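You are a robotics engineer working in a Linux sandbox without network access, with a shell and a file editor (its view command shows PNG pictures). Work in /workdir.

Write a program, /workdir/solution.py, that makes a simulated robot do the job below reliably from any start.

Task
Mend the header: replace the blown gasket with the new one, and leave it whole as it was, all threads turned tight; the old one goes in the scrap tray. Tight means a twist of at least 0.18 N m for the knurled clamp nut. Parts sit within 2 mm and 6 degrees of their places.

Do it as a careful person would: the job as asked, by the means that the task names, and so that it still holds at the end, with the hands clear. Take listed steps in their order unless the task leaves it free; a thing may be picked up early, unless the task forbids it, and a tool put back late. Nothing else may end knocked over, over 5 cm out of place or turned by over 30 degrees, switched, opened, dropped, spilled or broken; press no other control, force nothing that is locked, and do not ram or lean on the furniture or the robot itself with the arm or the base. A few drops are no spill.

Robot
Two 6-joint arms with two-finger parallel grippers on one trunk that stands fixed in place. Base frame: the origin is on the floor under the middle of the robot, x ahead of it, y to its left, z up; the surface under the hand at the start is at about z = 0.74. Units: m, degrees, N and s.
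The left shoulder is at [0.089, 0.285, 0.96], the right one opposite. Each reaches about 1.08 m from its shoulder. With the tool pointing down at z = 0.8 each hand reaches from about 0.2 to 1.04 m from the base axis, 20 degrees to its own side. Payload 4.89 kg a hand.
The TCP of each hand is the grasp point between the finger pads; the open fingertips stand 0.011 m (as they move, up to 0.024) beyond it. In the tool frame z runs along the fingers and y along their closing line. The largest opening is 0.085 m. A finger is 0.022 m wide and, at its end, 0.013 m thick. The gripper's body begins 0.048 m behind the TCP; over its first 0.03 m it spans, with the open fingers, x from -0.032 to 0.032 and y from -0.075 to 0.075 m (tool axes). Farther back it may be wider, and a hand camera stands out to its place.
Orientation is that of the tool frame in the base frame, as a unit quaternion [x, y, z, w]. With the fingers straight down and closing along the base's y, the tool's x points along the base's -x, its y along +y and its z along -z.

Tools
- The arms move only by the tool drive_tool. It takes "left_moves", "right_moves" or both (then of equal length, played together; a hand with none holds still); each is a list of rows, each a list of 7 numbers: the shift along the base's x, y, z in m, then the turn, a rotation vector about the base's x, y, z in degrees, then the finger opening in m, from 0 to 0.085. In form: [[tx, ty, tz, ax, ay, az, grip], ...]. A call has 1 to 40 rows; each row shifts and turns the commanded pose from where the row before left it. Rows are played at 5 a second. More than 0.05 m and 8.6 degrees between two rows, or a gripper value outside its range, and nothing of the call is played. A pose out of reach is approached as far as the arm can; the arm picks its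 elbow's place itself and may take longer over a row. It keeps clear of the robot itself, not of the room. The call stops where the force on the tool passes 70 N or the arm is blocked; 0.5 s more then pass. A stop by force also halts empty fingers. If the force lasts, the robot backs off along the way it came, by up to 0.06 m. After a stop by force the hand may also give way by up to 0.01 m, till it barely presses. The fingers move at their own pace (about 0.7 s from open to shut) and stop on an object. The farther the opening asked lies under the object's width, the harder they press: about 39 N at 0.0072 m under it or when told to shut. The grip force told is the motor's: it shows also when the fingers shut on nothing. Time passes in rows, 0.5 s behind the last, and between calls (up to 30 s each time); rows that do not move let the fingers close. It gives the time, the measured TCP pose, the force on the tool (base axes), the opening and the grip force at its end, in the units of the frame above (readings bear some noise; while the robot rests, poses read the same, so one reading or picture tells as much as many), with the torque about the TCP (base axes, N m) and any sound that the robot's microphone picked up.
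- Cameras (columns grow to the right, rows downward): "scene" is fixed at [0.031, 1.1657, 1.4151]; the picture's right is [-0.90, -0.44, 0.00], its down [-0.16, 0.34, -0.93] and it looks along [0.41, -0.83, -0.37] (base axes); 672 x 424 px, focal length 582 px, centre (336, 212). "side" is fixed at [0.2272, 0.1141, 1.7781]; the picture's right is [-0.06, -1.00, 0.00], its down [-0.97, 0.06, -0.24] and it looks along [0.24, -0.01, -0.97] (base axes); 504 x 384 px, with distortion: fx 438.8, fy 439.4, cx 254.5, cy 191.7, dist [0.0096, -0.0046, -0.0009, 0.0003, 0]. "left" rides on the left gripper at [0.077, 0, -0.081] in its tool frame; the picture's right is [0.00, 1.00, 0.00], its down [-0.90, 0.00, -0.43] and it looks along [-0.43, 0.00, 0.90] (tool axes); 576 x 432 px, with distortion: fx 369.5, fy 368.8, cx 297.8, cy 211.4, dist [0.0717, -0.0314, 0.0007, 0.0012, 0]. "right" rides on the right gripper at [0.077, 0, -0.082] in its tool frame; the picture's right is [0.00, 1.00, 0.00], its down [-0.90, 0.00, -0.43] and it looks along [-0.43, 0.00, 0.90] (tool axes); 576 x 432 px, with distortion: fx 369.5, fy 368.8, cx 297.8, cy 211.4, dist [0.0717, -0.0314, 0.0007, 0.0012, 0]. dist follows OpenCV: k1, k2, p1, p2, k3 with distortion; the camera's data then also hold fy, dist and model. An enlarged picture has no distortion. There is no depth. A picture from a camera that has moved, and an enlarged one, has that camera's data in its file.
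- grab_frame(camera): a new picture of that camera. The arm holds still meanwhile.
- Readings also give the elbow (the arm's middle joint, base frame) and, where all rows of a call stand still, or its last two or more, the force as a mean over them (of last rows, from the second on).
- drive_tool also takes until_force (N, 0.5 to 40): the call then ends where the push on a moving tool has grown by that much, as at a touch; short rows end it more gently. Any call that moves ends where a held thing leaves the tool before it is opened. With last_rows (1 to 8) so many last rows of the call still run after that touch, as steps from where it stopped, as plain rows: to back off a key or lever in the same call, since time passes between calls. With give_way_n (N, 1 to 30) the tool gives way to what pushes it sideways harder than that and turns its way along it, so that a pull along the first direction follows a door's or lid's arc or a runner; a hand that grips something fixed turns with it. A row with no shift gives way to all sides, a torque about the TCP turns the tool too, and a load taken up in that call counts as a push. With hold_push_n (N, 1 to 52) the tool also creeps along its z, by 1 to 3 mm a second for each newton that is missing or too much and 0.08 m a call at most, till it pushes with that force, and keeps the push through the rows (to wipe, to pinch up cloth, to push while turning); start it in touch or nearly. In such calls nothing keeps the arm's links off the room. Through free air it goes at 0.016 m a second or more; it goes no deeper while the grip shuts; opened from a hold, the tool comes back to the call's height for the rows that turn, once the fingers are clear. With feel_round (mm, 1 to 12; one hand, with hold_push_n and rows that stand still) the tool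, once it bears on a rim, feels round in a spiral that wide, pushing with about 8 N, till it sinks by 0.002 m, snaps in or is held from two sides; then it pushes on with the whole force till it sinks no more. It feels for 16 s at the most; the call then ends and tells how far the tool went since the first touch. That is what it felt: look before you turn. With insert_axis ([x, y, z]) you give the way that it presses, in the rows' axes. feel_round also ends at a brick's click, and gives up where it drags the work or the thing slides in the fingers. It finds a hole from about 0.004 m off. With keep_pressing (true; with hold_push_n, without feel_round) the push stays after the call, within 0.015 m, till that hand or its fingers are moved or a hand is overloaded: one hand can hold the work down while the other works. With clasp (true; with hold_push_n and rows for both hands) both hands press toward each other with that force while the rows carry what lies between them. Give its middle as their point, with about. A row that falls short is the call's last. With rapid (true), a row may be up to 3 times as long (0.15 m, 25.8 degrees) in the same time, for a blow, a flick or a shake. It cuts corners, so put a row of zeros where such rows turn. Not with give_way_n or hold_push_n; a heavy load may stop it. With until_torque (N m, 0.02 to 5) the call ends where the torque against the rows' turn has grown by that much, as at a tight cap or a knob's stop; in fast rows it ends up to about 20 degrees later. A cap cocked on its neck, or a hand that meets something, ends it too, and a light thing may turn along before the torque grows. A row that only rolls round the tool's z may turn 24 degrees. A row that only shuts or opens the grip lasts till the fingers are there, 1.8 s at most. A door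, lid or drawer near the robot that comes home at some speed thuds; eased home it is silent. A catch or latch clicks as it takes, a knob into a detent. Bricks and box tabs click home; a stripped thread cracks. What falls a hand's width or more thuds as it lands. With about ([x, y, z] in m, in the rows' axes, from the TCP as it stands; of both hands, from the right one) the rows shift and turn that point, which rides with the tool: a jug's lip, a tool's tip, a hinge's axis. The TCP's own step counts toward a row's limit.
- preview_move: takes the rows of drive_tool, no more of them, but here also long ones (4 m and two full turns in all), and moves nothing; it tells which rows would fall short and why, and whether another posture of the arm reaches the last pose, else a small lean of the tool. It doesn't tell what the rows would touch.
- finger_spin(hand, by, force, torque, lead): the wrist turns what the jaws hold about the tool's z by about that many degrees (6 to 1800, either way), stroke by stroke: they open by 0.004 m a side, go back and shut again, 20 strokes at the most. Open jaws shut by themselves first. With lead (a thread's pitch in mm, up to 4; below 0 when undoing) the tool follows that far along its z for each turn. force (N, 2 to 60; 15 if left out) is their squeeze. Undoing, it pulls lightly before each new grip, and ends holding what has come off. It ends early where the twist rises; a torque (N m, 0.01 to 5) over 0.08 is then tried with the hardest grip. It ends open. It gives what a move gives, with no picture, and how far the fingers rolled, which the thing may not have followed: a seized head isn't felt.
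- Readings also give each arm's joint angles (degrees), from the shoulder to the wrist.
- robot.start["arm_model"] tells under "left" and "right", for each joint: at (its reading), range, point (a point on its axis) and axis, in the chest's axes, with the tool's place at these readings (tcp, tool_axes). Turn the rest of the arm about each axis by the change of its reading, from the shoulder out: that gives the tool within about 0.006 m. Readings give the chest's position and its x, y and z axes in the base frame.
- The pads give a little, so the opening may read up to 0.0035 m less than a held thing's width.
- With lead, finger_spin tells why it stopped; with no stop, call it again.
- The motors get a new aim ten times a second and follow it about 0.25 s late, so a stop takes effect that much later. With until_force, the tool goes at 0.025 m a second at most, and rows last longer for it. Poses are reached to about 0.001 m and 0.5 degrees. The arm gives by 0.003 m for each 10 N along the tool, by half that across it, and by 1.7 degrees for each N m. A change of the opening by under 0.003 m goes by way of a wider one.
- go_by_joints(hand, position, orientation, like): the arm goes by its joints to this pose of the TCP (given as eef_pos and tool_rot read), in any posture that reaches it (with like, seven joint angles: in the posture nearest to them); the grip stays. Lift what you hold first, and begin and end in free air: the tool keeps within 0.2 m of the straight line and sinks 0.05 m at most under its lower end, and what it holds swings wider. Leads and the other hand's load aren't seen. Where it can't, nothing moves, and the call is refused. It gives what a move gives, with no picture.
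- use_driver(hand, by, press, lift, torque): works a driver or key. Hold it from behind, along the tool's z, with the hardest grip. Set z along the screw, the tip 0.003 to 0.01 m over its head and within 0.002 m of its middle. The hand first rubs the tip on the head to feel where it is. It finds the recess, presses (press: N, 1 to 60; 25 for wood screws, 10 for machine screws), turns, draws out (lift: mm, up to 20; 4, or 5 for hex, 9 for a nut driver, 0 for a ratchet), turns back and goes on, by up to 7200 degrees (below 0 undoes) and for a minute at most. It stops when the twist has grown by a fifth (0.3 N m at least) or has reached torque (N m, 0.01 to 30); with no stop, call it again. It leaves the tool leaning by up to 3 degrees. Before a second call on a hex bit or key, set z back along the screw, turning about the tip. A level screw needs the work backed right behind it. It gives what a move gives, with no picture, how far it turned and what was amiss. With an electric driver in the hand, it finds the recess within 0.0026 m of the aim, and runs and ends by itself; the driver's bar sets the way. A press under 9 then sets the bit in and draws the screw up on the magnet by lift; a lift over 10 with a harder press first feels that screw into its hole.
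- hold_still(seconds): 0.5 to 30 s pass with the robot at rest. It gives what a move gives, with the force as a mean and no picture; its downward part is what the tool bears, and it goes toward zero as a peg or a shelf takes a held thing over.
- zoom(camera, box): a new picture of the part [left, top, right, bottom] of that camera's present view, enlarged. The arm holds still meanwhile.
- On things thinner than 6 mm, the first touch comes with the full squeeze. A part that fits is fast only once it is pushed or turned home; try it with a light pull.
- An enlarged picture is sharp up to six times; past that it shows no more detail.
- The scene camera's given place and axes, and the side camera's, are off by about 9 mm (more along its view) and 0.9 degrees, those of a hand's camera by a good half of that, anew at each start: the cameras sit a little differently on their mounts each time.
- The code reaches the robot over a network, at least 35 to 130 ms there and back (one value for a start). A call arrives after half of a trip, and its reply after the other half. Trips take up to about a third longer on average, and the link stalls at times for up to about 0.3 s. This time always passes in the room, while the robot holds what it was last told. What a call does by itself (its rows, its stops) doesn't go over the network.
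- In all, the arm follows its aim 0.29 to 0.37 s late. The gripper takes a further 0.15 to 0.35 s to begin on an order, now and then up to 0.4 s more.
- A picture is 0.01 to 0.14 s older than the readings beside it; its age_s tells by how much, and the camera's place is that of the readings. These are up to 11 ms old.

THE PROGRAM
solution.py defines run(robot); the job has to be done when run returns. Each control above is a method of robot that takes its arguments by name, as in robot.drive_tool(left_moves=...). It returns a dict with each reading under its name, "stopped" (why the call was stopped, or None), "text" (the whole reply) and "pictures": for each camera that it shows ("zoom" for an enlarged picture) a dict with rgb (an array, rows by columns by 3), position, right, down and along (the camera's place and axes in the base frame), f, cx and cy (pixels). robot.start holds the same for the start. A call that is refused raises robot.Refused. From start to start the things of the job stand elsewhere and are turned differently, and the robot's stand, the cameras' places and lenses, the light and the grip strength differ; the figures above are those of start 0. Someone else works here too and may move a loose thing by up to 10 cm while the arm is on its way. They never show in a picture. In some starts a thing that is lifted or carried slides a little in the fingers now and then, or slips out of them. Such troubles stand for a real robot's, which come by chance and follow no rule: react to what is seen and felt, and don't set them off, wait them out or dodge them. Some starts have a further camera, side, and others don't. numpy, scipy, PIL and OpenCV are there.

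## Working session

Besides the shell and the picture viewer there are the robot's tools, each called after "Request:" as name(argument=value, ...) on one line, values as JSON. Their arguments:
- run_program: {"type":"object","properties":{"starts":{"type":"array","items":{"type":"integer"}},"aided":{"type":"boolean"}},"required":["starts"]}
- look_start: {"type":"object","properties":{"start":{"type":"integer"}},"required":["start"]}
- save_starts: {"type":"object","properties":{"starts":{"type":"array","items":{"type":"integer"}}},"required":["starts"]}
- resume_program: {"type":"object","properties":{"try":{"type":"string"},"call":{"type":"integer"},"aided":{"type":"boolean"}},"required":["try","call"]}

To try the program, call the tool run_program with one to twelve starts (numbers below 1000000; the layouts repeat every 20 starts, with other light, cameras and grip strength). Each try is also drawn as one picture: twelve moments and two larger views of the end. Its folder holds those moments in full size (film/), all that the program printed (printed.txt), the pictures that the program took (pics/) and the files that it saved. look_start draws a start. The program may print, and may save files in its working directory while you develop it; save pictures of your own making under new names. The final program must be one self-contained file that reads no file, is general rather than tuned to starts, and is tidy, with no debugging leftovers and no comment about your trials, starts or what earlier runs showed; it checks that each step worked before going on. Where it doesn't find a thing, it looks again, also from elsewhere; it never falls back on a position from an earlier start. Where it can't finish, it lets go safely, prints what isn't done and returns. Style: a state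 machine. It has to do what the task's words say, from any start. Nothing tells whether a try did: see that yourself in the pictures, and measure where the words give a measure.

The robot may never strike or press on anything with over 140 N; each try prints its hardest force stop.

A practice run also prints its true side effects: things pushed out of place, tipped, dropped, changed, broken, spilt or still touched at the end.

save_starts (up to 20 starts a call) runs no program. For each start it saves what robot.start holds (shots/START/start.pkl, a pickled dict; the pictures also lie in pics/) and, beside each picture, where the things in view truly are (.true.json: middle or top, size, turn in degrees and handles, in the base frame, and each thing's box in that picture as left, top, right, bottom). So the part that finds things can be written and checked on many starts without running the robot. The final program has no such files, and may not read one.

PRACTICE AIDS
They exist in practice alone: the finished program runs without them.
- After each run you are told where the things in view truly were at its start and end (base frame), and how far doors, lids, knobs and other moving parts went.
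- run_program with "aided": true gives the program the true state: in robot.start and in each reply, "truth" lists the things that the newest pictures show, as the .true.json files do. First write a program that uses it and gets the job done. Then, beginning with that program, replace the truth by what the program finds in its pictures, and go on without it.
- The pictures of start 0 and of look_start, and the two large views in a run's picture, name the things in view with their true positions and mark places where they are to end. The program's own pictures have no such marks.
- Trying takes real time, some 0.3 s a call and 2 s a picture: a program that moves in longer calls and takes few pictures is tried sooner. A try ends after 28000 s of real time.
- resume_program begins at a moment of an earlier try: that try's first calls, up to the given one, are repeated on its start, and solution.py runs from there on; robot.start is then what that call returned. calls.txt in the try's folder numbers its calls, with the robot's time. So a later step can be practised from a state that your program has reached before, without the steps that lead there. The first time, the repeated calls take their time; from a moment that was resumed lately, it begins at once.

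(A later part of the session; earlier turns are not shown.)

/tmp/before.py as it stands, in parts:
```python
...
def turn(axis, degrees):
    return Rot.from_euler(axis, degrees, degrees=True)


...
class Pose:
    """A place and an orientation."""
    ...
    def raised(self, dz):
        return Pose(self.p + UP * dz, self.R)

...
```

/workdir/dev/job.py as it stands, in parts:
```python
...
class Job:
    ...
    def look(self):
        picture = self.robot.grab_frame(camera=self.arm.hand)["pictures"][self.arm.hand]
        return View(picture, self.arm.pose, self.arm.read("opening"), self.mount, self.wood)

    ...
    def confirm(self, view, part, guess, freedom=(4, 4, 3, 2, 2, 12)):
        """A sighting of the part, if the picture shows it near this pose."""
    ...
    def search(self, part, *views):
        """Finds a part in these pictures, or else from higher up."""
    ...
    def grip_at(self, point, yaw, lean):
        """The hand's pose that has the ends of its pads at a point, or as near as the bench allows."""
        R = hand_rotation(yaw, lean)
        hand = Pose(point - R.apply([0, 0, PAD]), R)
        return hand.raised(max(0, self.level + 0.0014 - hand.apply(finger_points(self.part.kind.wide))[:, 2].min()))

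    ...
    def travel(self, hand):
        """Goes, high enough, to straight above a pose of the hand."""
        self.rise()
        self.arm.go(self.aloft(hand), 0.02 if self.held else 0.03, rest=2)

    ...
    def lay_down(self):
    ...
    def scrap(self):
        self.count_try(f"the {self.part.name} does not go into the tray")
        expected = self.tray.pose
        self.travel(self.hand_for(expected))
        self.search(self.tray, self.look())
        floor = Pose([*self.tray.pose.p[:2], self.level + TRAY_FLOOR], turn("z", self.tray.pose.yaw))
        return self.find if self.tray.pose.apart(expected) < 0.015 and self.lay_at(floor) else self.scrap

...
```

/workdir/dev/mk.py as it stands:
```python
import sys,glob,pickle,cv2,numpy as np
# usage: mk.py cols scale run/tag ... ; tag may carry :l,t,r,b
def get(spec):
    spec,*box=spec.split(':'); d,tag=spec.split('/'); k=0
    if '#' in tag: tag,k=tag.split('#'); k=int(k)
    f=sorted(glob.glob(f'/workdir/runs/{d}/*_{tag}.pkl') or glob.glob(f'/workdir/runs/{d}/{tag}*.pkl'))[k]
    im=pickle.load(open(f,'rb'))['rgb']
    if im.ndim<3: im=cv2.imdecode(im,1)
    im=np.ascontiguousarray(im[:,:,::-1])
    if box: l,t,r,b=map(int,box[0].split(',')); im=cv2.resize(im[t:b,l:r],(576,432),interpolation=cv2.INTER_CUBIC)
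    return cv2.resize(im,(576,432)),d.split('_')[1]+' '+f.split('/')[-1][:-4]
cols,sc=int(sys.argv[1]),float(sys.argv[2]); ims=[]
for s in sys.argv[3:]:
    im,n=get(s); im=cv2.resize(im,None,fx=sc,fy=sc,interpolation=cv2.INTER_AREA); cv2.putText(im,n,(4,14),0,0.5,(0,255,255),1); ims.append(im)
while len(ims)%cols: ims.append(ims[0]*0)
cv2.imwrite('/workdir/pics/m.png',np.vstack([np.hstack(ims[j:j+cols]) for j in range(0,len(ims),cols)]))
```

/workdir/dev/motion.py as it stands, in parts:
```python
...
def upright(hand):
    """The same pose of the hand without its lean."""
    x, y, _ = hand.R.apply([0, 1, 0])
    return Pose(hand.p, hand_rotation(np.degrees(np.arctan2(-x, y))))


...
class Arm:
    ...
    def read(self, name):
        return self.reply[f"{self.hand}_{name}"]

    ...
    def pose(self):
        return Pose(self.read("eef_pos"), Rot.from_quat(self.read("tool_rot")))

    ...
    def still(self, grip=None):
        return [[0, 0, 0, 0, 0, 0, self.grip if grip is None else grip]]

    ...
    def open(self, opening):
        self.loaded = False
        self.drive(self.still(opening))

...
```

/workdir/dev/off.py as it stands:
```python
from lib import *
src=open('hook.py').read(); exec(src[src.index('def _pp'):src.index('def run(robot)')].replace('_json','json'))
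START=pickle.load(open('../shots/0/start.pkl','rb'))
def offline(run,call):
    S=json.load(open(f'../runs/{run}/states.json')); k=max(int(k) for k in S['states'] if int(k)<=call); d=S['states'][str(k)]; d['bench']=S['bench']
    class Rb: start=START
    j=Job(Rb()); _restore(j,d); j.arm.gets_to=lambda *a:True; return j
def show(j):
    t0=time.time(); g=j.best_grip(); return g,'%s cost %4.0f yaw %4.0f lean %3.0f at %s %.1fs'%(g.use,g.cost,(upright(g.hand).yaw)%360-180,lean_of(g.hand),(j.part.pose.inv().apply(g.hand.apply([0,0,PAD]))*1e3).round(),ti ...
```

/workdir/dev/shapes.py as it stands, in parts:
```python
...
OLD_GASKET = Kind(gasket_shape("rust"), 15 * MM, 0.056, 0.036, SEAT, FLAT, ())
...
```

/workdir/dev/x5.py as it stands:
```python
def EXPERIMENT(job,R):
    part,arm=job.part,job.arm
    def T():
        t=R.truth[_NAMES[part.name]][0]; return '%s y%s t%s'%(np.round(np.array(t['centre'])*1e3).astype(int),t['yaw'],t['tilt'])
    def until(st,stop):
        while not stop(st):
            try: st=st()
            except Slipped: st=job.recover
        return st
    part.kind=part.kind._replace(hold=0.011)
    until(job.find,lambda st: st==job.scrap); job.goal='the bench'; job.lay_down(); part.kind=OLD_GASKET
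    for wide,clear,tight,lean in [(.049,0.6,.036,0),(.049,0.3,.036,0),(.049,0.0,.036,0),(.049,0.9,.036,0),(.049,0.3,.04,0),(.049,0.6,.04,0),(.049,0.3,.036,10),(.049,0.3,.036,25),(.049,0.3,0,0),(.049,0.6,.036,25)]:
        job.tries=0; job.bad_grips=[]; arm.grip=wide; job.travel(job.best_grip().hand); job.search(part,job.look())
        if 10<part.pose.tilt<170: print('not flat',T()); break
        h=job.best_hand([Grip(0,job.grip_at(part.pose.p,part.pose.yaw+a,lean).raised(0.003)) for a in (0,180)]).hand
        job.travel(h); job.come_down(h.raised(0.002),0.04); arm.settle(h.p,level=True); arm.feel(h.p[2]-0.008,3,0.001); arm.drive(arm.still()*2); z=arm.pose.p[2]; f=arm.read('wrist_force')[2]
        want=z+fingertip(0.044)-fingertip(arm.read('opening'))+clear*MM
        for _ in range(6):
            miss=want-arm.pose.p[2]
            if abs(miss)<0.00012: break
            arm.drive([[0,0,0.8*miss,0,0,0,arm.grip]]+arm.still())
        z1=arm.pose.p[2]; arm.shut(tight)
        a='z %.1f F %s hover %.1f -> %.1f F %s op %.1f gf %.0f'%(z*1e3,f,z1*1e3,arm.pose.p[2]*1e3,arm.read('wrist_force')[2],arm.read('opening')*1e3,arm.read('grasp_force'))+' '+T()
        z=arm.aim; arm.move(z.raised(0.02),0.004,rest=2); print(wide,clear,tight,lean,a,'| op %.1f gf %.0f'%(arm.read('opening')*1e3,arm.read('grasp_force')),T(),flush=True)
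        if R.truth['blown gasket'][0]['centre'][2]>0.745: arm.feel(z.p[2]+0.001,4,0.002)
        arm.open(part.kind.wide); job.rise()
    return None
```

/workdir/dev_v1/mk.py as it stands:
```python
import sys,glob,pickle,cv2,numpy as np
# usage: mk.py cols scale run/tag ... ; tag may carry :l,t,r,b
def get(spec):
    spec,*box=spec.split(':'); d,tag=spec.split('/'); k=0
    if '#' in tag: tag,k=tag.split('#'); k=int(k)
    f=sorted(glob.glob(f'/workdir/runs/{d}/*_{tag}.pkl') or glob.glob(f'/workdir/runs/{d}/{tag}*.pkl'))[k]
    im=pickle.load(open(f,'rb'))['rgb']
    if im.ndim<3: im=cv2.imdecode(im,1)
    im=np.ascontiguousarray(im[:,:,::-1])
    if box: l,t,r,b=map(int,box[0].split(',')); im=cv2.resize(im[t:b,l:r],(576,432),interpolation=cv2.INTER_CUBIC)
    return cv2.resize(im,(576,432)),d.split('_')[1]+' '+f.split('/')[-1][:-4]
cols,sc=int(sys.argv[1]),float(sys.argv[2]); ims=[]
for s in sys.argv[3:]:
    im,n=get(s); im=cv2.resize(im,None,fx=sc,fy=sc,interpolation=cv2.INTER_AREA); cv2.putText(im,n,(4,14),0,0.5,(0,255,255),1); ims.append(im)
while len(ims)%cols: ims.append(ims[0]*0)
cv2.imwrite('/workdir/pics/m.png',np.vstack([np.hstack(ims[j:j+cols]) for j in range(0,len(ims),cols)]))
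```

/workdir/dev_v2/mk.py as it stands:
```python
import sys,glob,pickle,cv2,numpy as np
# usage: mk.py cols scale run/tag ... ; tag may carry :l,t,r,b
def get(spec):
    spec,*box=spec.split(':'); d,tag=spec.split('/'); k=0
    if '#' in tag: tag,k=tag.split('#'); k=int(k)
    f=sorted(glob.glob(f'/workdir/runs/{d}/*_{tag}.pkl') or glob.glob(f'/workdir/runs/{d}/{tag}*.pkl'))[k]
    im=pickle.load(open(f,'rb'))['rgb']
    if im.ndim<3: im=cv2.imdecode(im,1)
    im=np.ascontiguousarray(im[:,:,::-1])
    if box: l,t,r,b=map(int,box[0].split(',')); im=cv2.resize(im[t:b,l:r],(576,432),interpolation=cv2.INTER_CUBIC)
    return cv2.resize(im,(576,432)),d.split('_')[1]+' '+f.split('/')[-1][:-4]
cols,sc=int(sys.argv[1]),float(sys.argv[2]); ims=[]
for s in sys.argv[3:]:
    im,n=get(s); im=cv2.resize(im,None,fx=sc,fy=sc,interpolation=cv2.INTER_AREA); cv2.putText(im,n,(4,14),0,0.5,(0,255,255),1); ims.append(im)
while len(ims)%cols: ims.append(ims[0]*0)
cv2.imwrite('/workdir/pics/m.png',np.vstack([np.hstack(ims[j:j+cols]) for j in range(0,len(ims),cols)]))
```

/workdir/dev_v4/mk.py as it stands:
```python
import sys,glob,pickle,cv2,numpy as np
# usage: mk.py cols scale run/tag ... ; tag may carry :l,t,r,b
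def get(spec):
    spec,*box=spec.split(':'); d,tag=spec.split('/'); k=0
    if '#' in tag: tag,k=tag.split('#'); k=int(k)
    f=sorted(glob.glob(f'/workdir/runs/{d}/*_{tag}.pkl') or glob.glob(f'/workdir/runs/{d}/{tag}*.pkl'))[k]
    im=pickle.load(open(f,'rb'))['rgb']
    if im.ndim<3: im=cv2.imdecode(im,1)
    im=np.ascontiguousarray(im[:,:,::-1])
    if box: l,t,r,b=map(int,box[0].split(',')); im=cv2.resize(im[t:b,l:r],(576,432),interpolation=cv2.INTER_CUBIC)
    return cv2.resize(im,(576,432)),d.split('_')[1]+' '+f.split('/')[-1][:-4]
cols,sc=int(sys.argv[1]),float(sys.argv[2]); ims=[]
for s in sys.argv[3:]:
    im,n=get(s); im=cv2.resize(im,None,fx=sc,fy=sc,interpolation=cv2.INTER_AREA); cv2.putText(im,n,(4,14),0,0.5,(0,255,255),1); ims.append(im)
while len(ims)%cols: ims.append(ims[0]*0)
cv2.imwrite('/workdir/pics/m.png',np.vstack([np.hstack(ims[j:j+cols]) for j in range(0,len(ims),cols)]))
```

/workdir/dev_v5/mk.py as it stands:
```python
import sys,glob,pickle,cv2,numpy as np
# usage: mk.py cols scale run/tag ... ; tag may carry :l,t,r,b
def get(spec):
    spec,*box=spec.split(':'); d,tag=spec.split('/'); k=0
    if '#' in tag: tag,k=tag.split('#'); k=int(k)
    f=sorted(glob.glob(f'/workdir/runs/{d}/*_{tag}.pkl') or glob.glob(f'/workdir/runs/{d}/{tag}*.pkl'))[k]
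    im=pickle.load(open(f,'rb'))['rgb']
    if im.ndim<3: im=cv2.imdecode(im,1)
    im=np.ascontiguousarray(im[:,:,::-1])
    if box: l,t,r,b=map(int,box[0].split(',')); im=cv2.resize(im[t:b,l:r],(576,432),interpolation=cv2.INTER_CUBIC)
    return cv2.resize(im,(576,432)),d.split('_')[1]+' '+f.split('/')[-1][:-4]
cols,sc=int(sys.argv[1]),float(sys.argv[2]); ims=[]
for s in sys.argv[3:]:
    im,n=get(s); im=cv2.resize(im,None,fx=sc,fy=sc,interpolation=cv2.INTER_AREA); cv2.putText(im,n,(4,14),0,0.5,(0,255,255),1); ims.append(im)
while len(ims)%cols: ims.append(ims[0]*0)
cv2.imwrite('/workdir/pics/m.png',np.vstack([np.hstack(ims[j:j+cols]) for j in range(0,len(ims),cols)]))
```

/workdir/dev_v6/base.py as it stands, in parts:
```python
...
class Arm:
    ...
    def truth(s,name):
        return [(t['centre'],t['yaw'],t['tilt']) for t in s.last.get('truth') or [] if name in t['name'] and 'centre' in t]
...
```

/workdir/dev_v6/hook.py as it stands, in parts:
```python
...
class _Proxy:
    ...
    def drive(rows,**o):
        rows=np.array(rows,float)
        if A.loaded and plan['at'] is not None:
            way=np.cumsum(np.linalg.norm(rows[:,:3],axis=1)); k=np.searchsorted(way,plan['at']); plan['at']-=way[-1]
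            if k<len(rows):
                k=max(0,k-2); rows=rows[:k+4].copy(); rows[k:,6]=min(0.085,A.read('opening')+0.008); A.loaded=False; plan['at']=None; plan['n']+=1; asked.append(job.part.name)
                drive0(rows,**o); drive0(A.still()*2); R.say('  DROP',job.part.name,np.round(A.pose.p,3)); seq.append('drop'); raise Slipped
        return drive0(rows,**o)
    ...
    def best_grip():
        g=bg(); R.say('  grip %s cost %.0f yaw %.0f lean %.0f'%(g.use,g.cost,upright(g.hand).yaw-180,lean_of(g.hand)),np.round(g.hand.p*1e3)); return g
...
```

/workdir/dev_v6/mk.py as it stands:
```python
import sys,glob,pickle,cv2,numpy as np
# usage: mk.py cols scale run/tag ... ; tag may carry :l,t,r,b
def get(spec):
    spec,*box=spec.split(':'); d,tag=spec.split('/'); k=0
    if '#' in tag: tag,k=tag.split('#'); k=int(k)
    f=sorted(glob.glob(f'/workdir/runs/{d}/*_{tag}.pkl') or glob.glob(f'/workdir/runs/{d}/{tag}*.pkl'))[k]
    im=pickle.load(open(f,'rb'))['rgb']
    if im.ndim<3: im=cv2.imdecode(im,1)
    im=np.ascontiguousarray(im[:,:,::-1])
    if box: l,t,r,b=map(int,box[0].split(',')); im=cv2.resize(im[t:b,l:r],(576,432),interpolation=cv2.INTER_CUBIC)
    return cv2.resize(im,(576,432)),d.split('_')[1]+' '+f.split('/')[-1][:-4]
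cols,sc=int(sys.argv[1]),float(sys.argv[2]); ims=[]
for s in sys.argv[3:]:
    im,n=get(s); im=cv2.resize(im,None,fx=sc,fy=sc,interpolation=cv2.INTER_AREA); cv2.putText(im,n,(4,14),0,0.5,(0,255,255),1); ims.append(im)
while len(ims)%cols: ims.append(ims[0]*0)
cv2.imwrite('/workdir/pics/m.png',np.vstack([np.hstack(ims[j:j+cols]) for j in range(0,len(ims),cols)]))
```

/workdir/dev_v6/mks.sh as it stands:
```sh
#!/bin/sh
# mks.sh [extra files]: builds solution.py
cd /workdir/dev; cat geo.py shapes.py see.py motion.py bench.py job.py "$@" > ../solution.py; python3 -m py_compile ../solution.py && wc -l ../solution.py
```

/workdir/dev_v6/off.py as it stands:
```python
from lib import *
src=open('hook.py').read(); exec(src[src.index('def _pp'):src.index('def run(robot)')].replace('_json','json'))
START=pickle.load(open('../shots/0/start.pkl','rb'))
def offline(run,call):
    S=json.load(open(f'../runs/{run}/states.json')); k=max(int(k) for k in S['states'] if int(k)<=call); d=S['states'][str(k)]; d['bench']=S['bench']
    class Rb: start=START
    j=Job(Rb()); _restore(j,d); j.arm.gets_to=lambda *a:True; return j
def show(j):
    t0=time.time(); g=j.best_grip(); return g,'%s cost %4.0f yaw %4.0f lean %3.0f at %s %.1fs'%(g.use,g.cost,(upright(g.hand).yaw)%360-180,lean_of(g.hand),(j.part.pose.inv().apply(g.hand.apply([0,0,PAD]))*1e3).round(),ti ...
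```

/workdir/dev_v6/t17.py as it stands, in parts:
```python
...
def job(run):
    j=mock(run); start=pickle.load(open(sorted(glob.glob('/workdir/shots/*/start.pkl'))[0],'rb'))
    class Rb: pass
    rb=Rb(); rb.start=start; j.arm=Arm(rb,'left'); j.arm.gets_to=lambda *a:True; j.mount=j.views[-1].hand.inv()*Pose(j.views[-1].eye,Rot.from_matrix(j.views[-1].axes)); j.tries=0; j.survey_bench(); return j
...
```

Request:
resume_program(try="048_start86", call=218, aided=true)

```text
start 86: the program ran to its end; ended at 505 s after 34 calls; force stops 0; side effects: none; picture: runs/049_start86/film.png
truly, at the start (base frame, m): new gasket middle [0.562, -0.013, 0.759], turned -97.0 degrees; header casting middle [0.606, 0.175, 0.788], turned -90.0 degrees; clamp yoke middle [0.577, 0.175, 0.798], turned -90.0 degrees; knurled clamp nut middle [0.577, 0.21, 0.823], turned -90.0 degrees; knurled clamp nut middle [0.577, 0.14, 0.823], turned -90.0 degrees; blown gasket middle [0.577, 0.175, 0.771], turned -90.0 degrees; scrap tray top [0.458, 0.053, 0.744], turned -91.0 degrees; whistle lever middle [0.483, -0.209, 0.764], turned -90.0 degrees; valve spring middle [0.413, -0.16, 0.759], turned -90.0 degrees; gasket rest middle [0.562, -0.013, 0.749], turned -97.0 degrees; steel ball middle [0.413, -0.21, 0.761], turned -90.0 degrees; valve plunger middle [0.413, -0.265, 0.763], turned -90.0 degrees; acorn nut middle [0.489, -0.313, 0.763], turned -90.0 degrees; scrap tray middle [0.458, 0.053, 0.751], turned -91.0 degrees; pivot pin middle [0.41, -0.32, 0.761], turned -90.0 degrees; spacer sleeve middle [0.483, -0.37, 0.771], turned -90.0 degrees
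truly, at the end (base frame, m): new gasket middle [0.562, -0.013, 0.759], turned -97.0 degrees; header casting middle [0.479, 0.207, 0.758], turned -45.0 degrees; clamp yoke middle [0.596, -0.117, 0.757], turned -135.0 degrees; knurled clamp nut middle [0.428, 0.253, 0.748], turned 70.0 degrees; knurled clamp nut middle [0.467, -0.053, 0.748], turned 42.0 degrees; blown gasket middle [0.458, 0.186, 0.741], turned -45.0 degrees; scrap tray top [0.458, 0.053, 0.744], turned -91.0 degrees; scrap tray middle [0.458, 0.053, 0.751], turned -91.0 degrees; whistle bell middle [0.483, -0.435, 0.773], turned -90.0 degrees; copper washer middle [0.413, -0.45, 0.759], turned -90.0 degrees; valve bonnet middle [0.413, -0.385, 0.768], turned -90.0 degrees; spacer sleeve middle [0.483, -0.37, 0.771], turned -90.0 degrees; gasket rest middle [0.562, -0.013, 0.749], turned -97.0 degrees; valve spring middle [0.413, -0.16, 0.759], turned -90.0 degrees; pivot pin middle [0.41, -0.32, 0.761], turned -90.0 degrees; whistle parts board middle [0.449, -0.335, 0.753], turned -90.0 degrees
Stopped: the old gasket is nowhere to be seen. Not done: old gasket to the tray, new gasket to the header, casting to the header, yoke to the header, first nut to the header, second nut to the header.
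t 505 previews 6 {'find': 0, 'drop': 0, 'recover': 0, 'set_right': 0, 'drag': 0, 'back_off': 0}
```

```bash
cd /workdir/dev; grep "FIND" ../runs/048_start86/trace.txt | cut -c1-50 | sed -n 5,10p; rm -f resume.py; c=$(grep "FIND casting" ../runs/048_start86/trace.txt | head -1 | cut -d' ' -f2 | tr -d '#'); echo call $c; python3 mkres.py 048_start86 $c | cut -c1-60; python3 - <<'E'
s=open('x5.py').read()
s=s.replace("""    part.kind=part.kind._replace(hold=0.011)
    until(job.find,lambda st: st==job.scrap); job.goal='the bench'; job.lay_down(); part.kind=OLD_GASKET
""","""    until(job.find,lambda st: st==job.scrap); part=job.part; job.goal='the bench'; job.lay_down()
""")
open('x5.py','w').write(s)
E
./mks.sh hook.py resume.py x5.py
```

```text
271 #127 FIND second nut the bench at [428.5 252.9
274 #132 FIND yoke the bench at [577.  175.1 780.9
292 #148 FIND yoke the bench at [577.  175.1 781.3
323 #173 FIND yoke the bench at [ 595.6 -116.1  73
325 #177 FIND casting the bench at [577.  175.1 77
360 #204 FIND casting the bench at [458.8 186.7 73
call 177
state at 177
['casting', 'the bench'] [('first nut', array([467., -53., 7
1847 ../solution.py
```

Request:
resume_program(try="048_start86", call=177, aided=true)

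```text
start 86: the program ran to its end; ended at 433 s after 71 calls; force stops 0; side effects: none; picture: runs/050_start86/film.png
truly, at the start (base frame, m): new gasket middle [0.562, -0.013, 0.759], turned -97.0 degrees; header casting middle [0.606, 0.175, 0.788], turned -90.0 degrees; clamp yoke middle [0.577, 0.175, 0.798], turned -90.0 degrees; knurled clamp nut middle [0.577, 0.21, 0.823], turned -90.0 degrees; knurled clamp nut middle [0.577, 0.14, 0.823], turned -90.0 degrees; blown gasket middle [0.577, 0.175, 0.771], turned -90.0 degrees; scrap tray top [0.458, 0.053, 0.744], turned -91.0 degrees; whistle lever middle [0.483, -0.209, 0.764], turned -90.0 degrees; valve spring middle [0.413, -0.16, 0.759], turned -90.0 degrees; gasket rest middle [0.562, -0.013, 0.749], turned -97.0 degrees; steel ball middle [0.413, -0.21, 0.761], turned -90.0 degrees; valve plunger middle [0.413, -0.265, 0.763], turned -90.0 degrees; acorn nut middle [0.489, -0.313, 0.763], turned -90.0 degrees; scrap tray middle [0.458, 0.053, 0.751], turned -91.0 degrees; pivot pin middle [0.41, -0.32, 0.761], turned -90.0 degrees; spacer sleeve middle [0.483, -0.37, 0.771], turned -90.0 degrees
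truly, at the end (base frame, m): new gasket middle [0.562, -0.013, 0.759], turned -97.0 degrees; header casting middle [0.478, 0.205, 0.756], turned -45.0 degrees; clamp yoke middle [0.596, -0.117, 0.757], turned -135.0 degrees; knurled clamp nut middle [0.428, 0.253, 0.748], turned 70.0 degrees; knurled clamp nut middle [0.467, -0.053, 0.748], turned 42.0 degrees; blown gasket middle [0.506, 0.275, 0.753], turned -90.0 degrees; scrap tray top [0.458, 0.053, 0.744], turned -91.0 degrees; scrap tray middle [0.458, 0.053, 0.751], turned -91.0 degrees; wet header leaflet middle [0.778, 0.103, 0.873], turned -90.0 degrees; gasket rest middle [0.562, -0.013, 0.749], turned -97.0 degrees; whistle bell middle [0.483, -0.435, 0.773], turned -90.0 degrees; copper washer middle [0.413, -0.45, 0.759], turned -90.0 degrees; valve bonnet middle [0.413, -0.385, 0.768], turned -90.0 degrees; spacer sleeve middle [0.483, -0.37, 0.771], turned -90.0 degrees; pivot pin middle [0.41, -0.32, 0.761], turned -90.0 degrees; whistle parts board middle [0.449, -0.335, 0.753], turned -90.0 degrees
not flat [506 275 753] y-90.0 t15
t 433 previews 21 {'find': 3, 'drop': 0, 'recover': 0, 'set_right': 0, 'drag': 0, 'back_off': 0}
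```

```bash
cd /workdir/dev; ls ../runs/050_start86/*.pkl | tail -3; grep -v "  fit\|preview" ../runs/050_start86/trace.txt | tail -12 | cut -c1-140; python3 mk.py 2 0.8 050_start86/$(ls ../runs/050_start86/*.pkl | tail -2 | head -1 | xargs basename | cut -c1-4) 050_start86/$(ls ../runs/050_start86/*.pkl | tail -1 | xargs basename | cut -c1-4)
```

```text
../runs/050_start86/p012_laydown_oldgasket.pkl
../runs/050_start86/p013_laydown_oldgasket.pkl
../runs/050_start86/p014_laydown_oldgasket.pkl
396 #46 LIFT old gasket the tray at [577.1 175.1 770.3] yaw -90.1 tilt 0.2 err [0.1 0.1 0.3] -0.1 tilt 0
402 #49   pic p011_lift_oldgasket
402 #49   hold True [-0.3  0.2 13.1] at [577.3 176.3 877.8] yaw -89.6 tilt 6.2 err [ 0.2 -0.8 -0.2] 0.4 tilt 6
402 #49 LAY_DOWN old gasket the bench at [577.3 176.3 877.8] yaw -89.6 tilt 6.2 err [ 0.2 -0.8 -0.2] 0.4 tilt 6
408 #53   pic p012_laydown_oldgasket
408 #53   hold True [-0.3  0.2 13.1] at [506.4 272.7 879.4] yaw -89.7 tilt 0.6 err [-0.6 -0.3 -0.6] 0.3 tilt 1
415 #57   stop [0.5072, 0.2767, 0.7641] [-0.2, -0.2, 1.4] [-0.05, 0.02, 0.0] the force on the tool changed by as much as was asked; the c
420 #62   grip work cost 4 yaw -270 lean 0 [507. 276. 761.]
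421 #64   pic p013_laydown_oldgasket
433 #71   pic p014_laydown_oldgasket
433 #71   askew 0.72
433 #71   search old gasket at [506.2 274.3 752.3] yaw -90.0 tilt 14.1 err [ 0.2 -0.4  0.3] -0.0 tilt 15
```

View /workdir/pics/m.png

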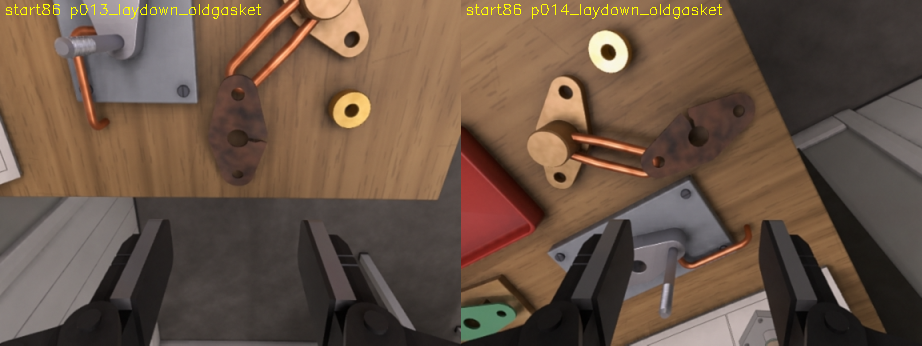

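```bash
cd /workdir/dev; python3 - <<'E'
s=open('x5.py').read()
s=s.replace("part=job.part; job.goal='the bench'; job.lay_down()","part=job.part; job.scrap()").replace(".raised(0.003)) for a",".raised(0.007)) for a").replace("[2]>0.745:","[2]>0.749:")
s=s.replace("job.travel(job.best_grip().hand); job.search(part,job.look())","job.travel(Pose(part.pose.p,upright(arm.aim).R)); arm.drive(arm.still()); t=R.truth['blown gasket'][0]; part.pose=Pose(np.array(t['centre'])-[0,0,.001],turn('z',t['yaw'])*turn('x',t['tilt'])); s=job.confirm(job.look(),part,part.pose); part.pose=s.pose if s else part.pose")
s=s.replace("job.grip_at(part.pose.p,","job.grip_at(np.r_[part.pose.p[:2],0.735],")
open('x5.py','w').write(s)
E
./mks.sh hook.py resume.py x5.py
```

```text
1847 ../solution.py
```

Request:
resume_program(try="048_start86", call=177, aided=true)

```text
start 86: the program ran to its end; ended at 700 s after 266 calls; force stops 0; side effects: none; picture: runs/051_start86/film.png
truly, at the start (base frame, m): new gasket middle [0.562, -0.013, 0.759], turned -97.0 degrees; header casting middle [0.606, 0.175, 0.788], turned -90.0 degrees; clamp yoke middle [0.577, 0.175, 0.798], turned -90.0 degrees; knurled clamp nut middle [0.577, 0.21, 0.823], turned -90.0 degrees; knurled clamp nut middle [0.577, 0.14, 0.823], turned -90.0 degrees; blown gasket middle [0.577, 0.175, 0.771], turned -90.0 degrees; scrap tray top [0.458, 0.053, 0.744], turned -91.0 degrees; whistle lever middle [0.483, -0.209, 0.764], turned -90.0 degrees; valve spring middle [0.413, -0.16, 0.759], turned -90.0 degrees; gasket rest middle [0.562, -0.013, 0.749], turned -97.0 degrees; steel ball middle [0.413, -0.21, 0.761], turned -90.0 degrees; valve plunger middle [0.413, -0.265, 0.763], turned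 -90.0 degrees; acorn nut middle [0.489, -0.313, 0.763], turned -90.0 degrees; scrap tray middle [0.458, 0.053, 0.751], turned -91.0 degrees; pivot pin middle [0.41, -0.32, 0.761], turned -90.0 degrees; spacer sleeve middle [0.483, -0.37, 0.771], turned -90.0 degrees
truly, at the end (base frame, m): new gasket middle [0.562, -0.013, 0.759], turned -97.0 degrees; header casting middle [0.477, 0.207, 0.756], turned -45.0 degrees; clamp yoke middle [0.596, -0.117, 0.757], turned -135.0 degrees; knurled clamp nut middle [0.428, 0.253, 0.748], turned 70.0 degrees; knurled clamp nut middle [0.467, -0.053, 0.748], turned 42.0 degrees; blown gasket middle [0.457, 0.052, 0.745], turned -91.0 degrees; scrap tray top [0.458, 0.052, 0.744], turned -91.0 degrees; scrap tray middle [0.458, 0.052, 0.751], turned -91.0 degrees; gasket rest middle [0.562, -0.013, 0.749], turned -97.0 degrees; valve spring middle [0.413, -0.16, 0.759], turned -90.0 degrees; whistle lever middle [0.483, -0.209, 0.764], turned -90.0 degrees; steel ball middle [0.413, -0.21, 0.761], turned -90.0 degrees; wet header leaflet middle [0.778, 0.103, 0.873], turned -90.0 degrees; whistle bell middle [0.483, -0.435, 0.773], turned -90.0 degrees; copper washer middle [0.413, -0.45, 0.759], turned -90.0 degrees; valve plunger middle [0.413, -0.265, 0.763], turned -90.0 degrees
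0.049 0.6 0.036 0 z 765.2 F -0.3 hover 767.0 -> 768.7 F 3.5 op 36.4 gf 0 [459  54 745] y-91.0 t0 | op 36.4 gf 0 [459  54 745] y-91.0 t0
0.049 0.3 0.036 0 z 765.1 F 0.1 hover 767.2 -> 768.9 F 4.8 op 36.4 gf 0 [459  54 745] y-91.0 t0 | op 36.4 gf 0 [459  54 745] y-91.0 t0
0.049 0.0 0.036 0 z 764.8 F 0.1 hover 766.2 -> 768.7 F 6.9 op 36.6 gf 0 [459  54 745] y-91.0 t0 | op 36.6 gf 0 [458  54 745] y-91.0 t0
0.049 0.9 0.036 0 z 765.0 F 0.0 hover 767.1 -> 768.9 F 3.6 op 36.5 gf 0 [459  54 745] y-91.0 t0 | op 36.5 gf 0 [459  54 745] y-91.0 t0
0.049 0.3 0.04 0 z 765.0 F -0.2 hover 766.3 -> 768.4 F 4.2 op 38.6 gf 0 [459  54 745] y-91.0 t0 | op 40.2 gf 0 [458  54 745] y-91.0 t0
0.049 0.6 0.04 0 z 765.1 F 0.3 hover 766.1 -> 768.0 F 4.8 op 40.5 gf 1 [458  54 745] y-91.0 t0 | op 40.5 gf 0 [458  54 745] y-91.0 t0
0.049 0.3 0.036 10 z 766.4 F -0.5 hover 767.7 -> 770.2 F 6.8 op 34.7 gf 1 [459  53 745] y-92.0 t0 | op 39.3 gf 0 [458  53 745] y-92.0 t0
0.049 0.3 0.036 25 z 767.5 F 0.3 hover 768.7 -> 771.3 F 1.4 op 35.8 gf 0 [457  53 745] y-91.0 t0 | op 35.0 gf 0 [457  53 745] y-91.0 t0
0.049 0.3 0 0 z 765.1 F 0.8 hover 766.2 -> 769.8 F 8.3 op 0.2 gf 23 [457  53 745] y-91.0 t0 | op 0.2 gf 27 [457  53 745] y-91.0 t0
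0.049 0.6 0.036 25 z 767.9 F 0.6 hover 769.6 -> 770.9 F 4.9 op 36.9 gf 1 [457  52 745] y-91.0 t0 | op 36.3 gf 0 [457  52 745] y-91.0 t0
t 700 previews 34 {'find': 3, 'drop': 0, 'recover': 0, 'set_right': 0, 'drag': 0, 'back_off': 0}
```

```bash
cd /workdir/dev; cat lib.py | head -30; cat > t40.py <<'E'
from off import *
import glob,re
for run,tag in [('039_start68','p035'),('039_start70','p032'),('048_start86','p036'),('048_start98','p052'),('048_start98','p054')]:
    L=open(f'../runs/{run}/trace.txt').read().split('\n'); i=[k for k,l in enumerate(L) if 'pic '+tag in l][0]
    print(run,tag,[l[8:95] for l in L[i+1:i+4] if 'fit' in l], [l for l in L[:i] if 'GRASP' in l][-1][30:])
E
python3 t40.py; for s in 92 94; do echo "=== $s"; grep -v "  fit\|preview\|pic " ../runs/048_start$s/trace.txt | awk '/DROP/{f=1} f' | cut -c1-135 | grep -v "search \(new\|old\|scrap\|second\|casting\)" | head -$([ $s = 92 ] && echo 6 || echo 16); done; grep -v "  fit\|pic " ../runs/048_start92/trace.txt | tail -4 | cut -c1-135
```

```text
import sys,glob,pickle,os,json,time
exec(''.join(open(f'/workdir/dev/{n}.py').read() for n in ('geo','shapes','see','motion','bench','job')))
SHAPES={'new gasket':NEW_GASKET.shape,'old gasket':OLD_GASKET.shape,'casting':CASTING.shape,'yoke':YOKE.shape,'nut':NUT.shape,'tray':TRAY.shape}
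np.set_printoptions(suppress=True,linewidth=200,precision=2)
def files(run,tag): return sorted(glob.glob(f'/workdir/runs/{run}/p*_{tag}.pkl'))
def pk(f):
    p=pickle.load(open(f,'rb'))
    if p['rgb'].ndim<3: p['rgb']=cv2.imdecode(p['rgb'],1)
    return p
def mount(run):
    f=f'/workdir/runs/{run}/mount2.json'
    if not os.path.exists(f):
        V=[load(x,Pose()) for x in files(run,'[sv]?')]; m=V[0].hand.inv()*camera_pose(pk(files(run,'s0')[0]))
        for v in V: v.set_mount(m)
        m,n=calibrate(V,m); json.dump([*m.p,*m.R.as_quat()],open(f,'w'))
    m=json.load(open(f)); return Pose(m[:3],Rot.from_quat(m[3:]))
def load(f,m=None):
    p=pk(f)
    if 'mount' in p:
        q=pk(sorted(glob.glob(os.path.dirname(f)+'/p*.pkl'))[-1]) if int(os.path.basename(f)[1:4])<14 else p
        v=View(p,Pose(p['tcp'],Rot.from_quat(p['quat'])),p['opening'],Pose(q['mount'][:3],Rot.from_quat(q['mount'][3:])),q['wood']); v.truth=p['truth']; v.name='/'.join(f.split('/')[-2:])[4:-4]; v.opening=p['opening']; return v
    pass; v=View(p,Pose(p['tcp'],Rot.from_quat(p['quat'])),p['opening'],mount(f.split('/')[-2]) if m is None else m,WOOD); v.truth=p['truth']; v.wood=wood(f.split('/')[-2]); v.name='/'.join(f.split('/')[-2:])[4:-4]; v.opening=p['opening']; return v
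NAMES={'new gasket':'new gasket','old gasket':'blown gasket','casting':'header casting','yoke':'clamp yoke','nut':'knurled clamp nut','tray':'scrap tray'}
HALF={'new gasket':(0,0,1),'old gasket':(0,0,1),'casting':(0,29,16.5),'yoke':(0,0,17),'nut':(0,0,8),'tray':(0,0,4)}
def truth(v,k):
    return [Pose(t.get('centre') or t['top'],turn('z',t['yaw']))*Pose(-np.array(HALF[k])*MM) for t in v.truth or [] if t['name']==NAMES[k]]
def draw(v,items,sc=2,box=None):
    im=cv2.resize(v.rgb,None,fx=sc,fy=sc,interpolation=cv2.INTER_CUBIC)
    for sh,pose in items:
        e=sh.edges_from(pose.inv().apply(v.eye))[0]; e=e[v.shows(pose.apply(e))]
039_start68 p035 ['     fit 0.89 paint 0.95 [525.8  75.  769.4] tilt 0'] tray at [526.8  74.8 769.4] yaw -89.7 tilt 0.2
039_start70 p032 ['     fit 0.85 paint 0.96 [528.  175.3 770.5] tilt 0'] tray at [527.1 175.  770.8] yaw -90.9 tilt 0.1
048_start86 p036 ['     fit 0.83 paint 0.95 [576.3 174.5 770. ] tilt 0'] tray at [576.8 175.1 769.8] yaw -89.6 tilt 0.2 err [ 0.8  1.1 -0.2] 0.4 tilt 0
048_start98 p052 ['     fit 0.67 paint 0.96 [426.  175.7 771.9] tilt 1', '     fit 0.47 paint 0.99 [427.1 175.4 772.2] tilt 1'] tray at [427.  175.3 772.6] yaw -89.2 tilt 1.0 err [1.  0.3 2.6] 0.8 tilt 0
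048_start98 p054 ['     fit 0.86 paint 0.95 [428.  175.8 769.4] tilt 0'] tray at [427.3 175.4 769.5] yaw -90.0 tilt 0.3 err [-0.7  0.4 -0.5] -0.0 tilt 0
=== 92
545 #320   DROP yoke [0.852 0.053 0.887]
545 #320 RECOVER yoke the header at [808.1 -93.6 843.9] yaw -89.9 tilt 0.6 err [-49.1 -84.7 101.9] -6.9 tilt 44
=== 94
156 #73   DROP first nut [0.41  0.115 0.888]
156 #73 RECOVER first nut the bench at [477.2  89.5 861.7] yaw -89.9 tilt 0.5 err [  0.1 -70.4  46.7] 0.1 tilt 0
167 #80   askew None
180 #87   askew None
180 #87   search first nut at [508.9 -43.5 746.2] yaw -99.9 tilt 49.9 err [  28.6 -198.3  -71.7] 0.1 tilt 0
189 #93 FIND first nut the bench at [508.9 -43.5 746.2] yaw -99.9 tilt 49.9 err [  28.6 -198.3  -71.7] 0.1 tilt 0
189 #97   grip turn cost 57 yaw -78 lean 0 [505. -37. 773.]
209 #103   askew None
229 #108   askew None
234 #110   askew None
275 #117   askew None
279 #119   search first nut at [509.1 -44.5 746.1] yaw -102.6 tilt 49.9 err [  29.1 -199.1  -71.7] 0.4 tilt 0
279 #119 FIND first nut the bench at [509.1 -44.5 746.1] yaw -102.6 tilt 49.9 err [  29.1 -199.1  -71.7] 0.4 tilt 0
279 #123   grip turn cost 57 yaw -81 lean 0 [505. -37. 773.]
319 #129   askew None
334 #134   askew None
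542 #317   hold True [-0.4  0.1 45.6] at [808.1 -93.6 843.9] yaw -89.9 tilt 0.6 err [-0.1 -0.7 -0.1] 0.1 tilt 0
542 #317 PUT_ON yoke the header at [808.1 -93.6 843.9] yaw -89.9 tilt 0.6 err [-0.1 -0.7 -0.1] 0.1 tilt 0
545 #320   DROP yoke [0.852 0.053 0.887]
545 #320 RECOVER yoke the header at [808.1 -93.6 843.9] yaw -89.9 tilt 0.6 err [-49.1 -84.7 101.9] -6.9 tilt 44
```

```bash
cd /workdir/dev; tail -5 ../runs/048_start92/trace.txt | cut -c1-120; echo == 94; grep -v "  fit\|preview\|pic \|askew" ../runs/048_start94/trace.txt | awk '$1>330' | cut -c1-125 | grep -v "FIND" | head -22; echo == 95; grep -v "  fit\|preview\|pic \|askew\|FIND\|  search" ../runs/048_start95/trace.txt | awk '/DROP/{f++} f' | cut -c1-112 | awk '{k=$3; if(k!="grip" || p=="GRASP")print; p=k}' | head -40
```

```text
545 #320   DROP yoke [0.852 0.053 0.887]
545 #320 RECOVER yoke the header at [808.1 -93.6 843.9] yaw -89.9 tilt 0.6 err [-49.1 -84.7 101.9] -6.9 tilt 44
549 #324   pic p058_recover_yoke
549 #324     fit 0.50 paint 1.00 [865.9  -1.6 773.4] tilt 180
549 #324     fit 0.51 paint 1.00 [865.9  -1.2 773.2] tilt 180
== 94
385 #145   search first nut at [507.7 -44.5 746.1] yaw -103.4 tilt 49.9 err [  27.8 -199.1  -71.7] -0.4 tilt 0
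385 #151   grip turn cost 57 yaw -82 lean 0 [504. -37. 773.]
478 #169   search first nut at [507.7 -43.7 746.1] yaw -104.9 tilt 49.9 err [  28.  -198.2  -71.7] 0.1 tilt 0
478 #176   grip turn cost 57 yaw -83 lean 0 [504. -37. 773.]
572 #197   search first nut at [508.  -45.4 746.1] yaw -104.7 tilt 49.8 err [  28.2 -199.9  -71.7] 0.3 tilt 0
572 #204   grip turn cost 57 yaw -83 lean 0 [504. -38. 773.]
670 #224   search first nut at [510.7 -45.3 746.2] yaw -100.2 tilt 50.0 err [  28.4 -202.1  -71.7] -0.2 tilt 0
670 #229   grip look cost 1012 yaw -60 lean 0 [506. -43. 850.]
784 #251   search first nut at [499.9 -42.3 752.3] yaw -88.6 tilt 90.1 err [  30.9 -202.1  -70.7] 0.4 tilt 0
784 #251 GRASP first nut the bench at [499.9 -42.3 752.3] yaw -88.6 tilt 90.1 err [  30.9 -202.1  -70.7] 0.4 tilt 0
784 #262   grip look cost 1012 yaw -120 lean 0 [506. -42. 852.]
784 #262 DRAG first nut the bench at [499.9 -42.3 752.3] yaw -88.6 tilt 90.1 err [  30.9 -202.1  -70.7] 0.4 tilt 0
802 #269   stop [0.5061, -0.0415, 0.7826] [-0.5, 1.4, 2.9] [0.0, 0.02, -0.06] the force on the tool changed by as much as was
809 #279   grip turn cost 71 yaw -269 lean -11 [509.  15. 768.]
891 #304   search first nut at [485.  -28.2 746.1] yaw 159.4 tilt 49.8 err [   7.9 -194.3  -71.7] 0.4 tilt 0
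891 #312   grip look cost 1008 yaw -60 lean 0 [485. -33. 850.]
971 #330   search first nut at [485.  -29.1 746.1] yaw 159.3 tilt 49.7 err [   7.9 -195.2  -71.8] 0.3 tilt 0
971 #336   grip look cost 1008 yaw -60 lean 0 [485. -34. 850.]
== 95
701 #389   DROP casting [0.388 0.073 0.89 ]
701 #389 RECOVER casting the header at [306.2  71.5 840.3] yaw -47.2 tilt 0.7 err [110.4  81.  101. ] 12.8 tilt 
835 #417 GRASP casting the header at [242.3  24.7 771.6] yaw -60.4 tilt 178.1 err [ 0.6  0.6 -1.8] -0.4 tilt 180
835 #418   grip turn cost 74 yaw -330 lean -25 [209.   6. 767.]
846 #428 GRASP casting the header at [242.1  24.6 771.6] yaw -60.5 tilt 178.2 err [ 0.4  0.5 -1.8] -0.5 tilt 180
846 #431   grip turn cost 81 yaw -330 lean -11 [212.   8. 772.]
858 #441 GRASP casting the header at [242.1  24.6 771.6] yaw -60.4 tilt 178.2 err [ 0.3  0.6 -1.8] -0.4 tilt 180
858 #443   grip turn cost 82 yaw -330 lean -25 [209.   6. 767.]
871 #455 GRASP casting the header at [242.2  24.4 771.6] yaw -60.5 tilt 178.1 err [ 0.5  0.3 -1.8] -0.5 tilt 180
871 #458   grip turn cost 89 yaw -330 lean -11 [212.   7. 772.]
884 #469 GRASP casting the header at [242.1  24.6 771.6] yaw -60.4 tilt 178.1 err [ 0.4  0.5 -1.8] -0.4 tilt 180
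884 #471   grip turn cost 90 yaw -330 lean -25 [209.   6. 767.]
884 #471 DRAG casting the header at [242.1  24.6 771.6] yaw -60.4 tilt 178.1 err [ 0.4  0.5 -1.8] -0.4 tilt 180
894 #477   stop [0.2292, 0.0178, 0.797] [0.1, -0.6, -0.1] [-0.01, 0.02, 0.0] the force on the tool changed by as
902 #484 GRASP casting the header at [245.7  27.  771.4] yaw -61.0 tilt 179.1 err [ 0.6  1.1 -1.6] -0.0 tilt 180
902 #485   grip turn cost 73 yaw -331 lean -25 [212.   8. 767.]
930 #498 GRASP casting the header at [245.5  26.9 771.5] yaw -61.1 tilt 178.7 err [ 0.4  1.  -1.7] -0.1 tilt 180
930 #501   grip turn cost 80 yaw -331 lean -11 [215.  10. 772.]
941 #510 GRASP casting the header at [245.6  27.  771.5] yaw -61.1 tilt 178.4 err [ 0.7  1.1 -1.8] -0.1 tilt 180
941 #512   grip turn cost 82 yaw -331 lean -25 [212.   8. 767.]
954 #524 GRASP casting the header at [245.2  26.5 771.6] yaw -61.2 tilt 178.2 err [ 0.3  0.7 -1.8] -0.2 tilt 180
954 #526   grip turn cost 90 yaw -331 lean -25 [212.   8. 767.]
954 #526 DRAG casting the header at [245.2  26.5 771.6] yaw -61.2 tilt 178.2 err [ 0.3  0.7 -1.8] -0.2 tilt 180
963 #531   stop [0.2325, 0.0203, 0.7967] [0.3, 0.5, 0.1] [0.0, 0.0, 0.0] the force on the tool changed by as muc
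987 #541 GRASP casting the header at [246.5  28.6 771.4] yaw -63.4 tilt 178.8 err [ 0.9  0.8 -1.7] -0.4 tilt 180
987 #542   grip turn cost 73 yaw -333 lean -25 [212.  11. 767.]
999 #553 GRASP casting the header at [245.9  28.2 771.5] yaw -63.5 tilt 178.6 err [ 0.3  0.4 -1.7] -0.5 tilt 180
999 #555   grip turn cost 82 yaw -333 lean -25 [212.  11. 767.]
1014 #568 GRASP casting the header at [245.8  28.9 771.5] yaw -63.4 tilt 178.5 err [ 0.3  1.  -1.7] -0.4 tilt 18
1014 #570   grip turn cost 80 yaw -333 lean -11 [215.  13. 772.]
1024 #579 GRASP casting the header at [246.1  28.6 771.5] yaw -63.4 tilt 178.3 err [ 0.6  0.8 -1.8] -0.4 tilt 18
1024 #582   grip turn cost 88 yaw -333 lean -11 [215.  13. 772.]
1024 #582 DRAG casting the header at [246.1  28.6 771.5] yaw -63.4 tilt 178.3 err [ 0.6  0.8 -1.8] -0.4 tilt 180
1033 #589   stop [0.2342, 0.0233, 0.7969] [-0.3, 0.4, 0.0] [0.04, -0.01, 0.01] the force on the tool changed by 
1064 #604 GRASP casting the header at [250.   27.6 771.4] yaw -63.0 tilt 178.8 err [ 1.5  0.6 -1.7] -0.0 tilt 18
1064 #605   grip turn cost 75 yaw -333 lean -25 [216.  10. 767.]
1075 #614 GRASP casting the header at [249.4  27.8 771.5] yaw -63.0 tilt 178.5 err [ 1.   0.7 -1.7] -0.0 tilt 18
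1075 #617   grip turn cost 81 yaw -333 lean -11 [219.  12. 772.]
1086 #625 LIFT casting the header at [250.7  28.4 771.5] yaw -62.7 tilt 178.6 err [ 2.3  1.2 -1.7] 1.3 tilt 179
1092 #627   DROP casting [0.221 0.013 0.87 ]
```

```bash
cd /workdir; ls; cd dev; wc -l geo.py shapes.py see.py motion.py bench.py job.py; cat mks.sh; cat ed.py
```

```text
__pycache__
dev
dev_v1
dev_v2
dev_v3
dev_v4
dev_v5
dev_v6
final_candidate_1.py.txt
pics
runs
shots
solution.py
start0
  165 geo.py
  135 shapes.py
  285 see.py
  214 motion.py
   70 bench.py
  831 job.py
 1700 total
#!/bin/sh
# mks.sh [extra files]: builds solution.py
cd /workdir/dev; cat geo.py shapes.py see.py motion.py bench.py job.py "$@" > ../solution.py; python3 -m py_compile ../solution.py && wc -l ../solution.py
def edit(name,*pairs):
    s=open(name if name.endswith('.py') else '/workdir/dev/'+name+'.py').read()
    for a,b in pairs:
        assert s.count(a)==1,(name,s.count(a),a[:60])
        s=s.replace(a,b)
    open(name if name.endswith('.py') else '/workdir/dev/'+name+'.py','w').write(s)
def between(name,a,b):
    s=open(name if name.endswith('.py') else '/workdir/dev/'+name+'.py').read(); i=s.index(a); return s[i:s.index(b,i)] if b else s[i:]
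```

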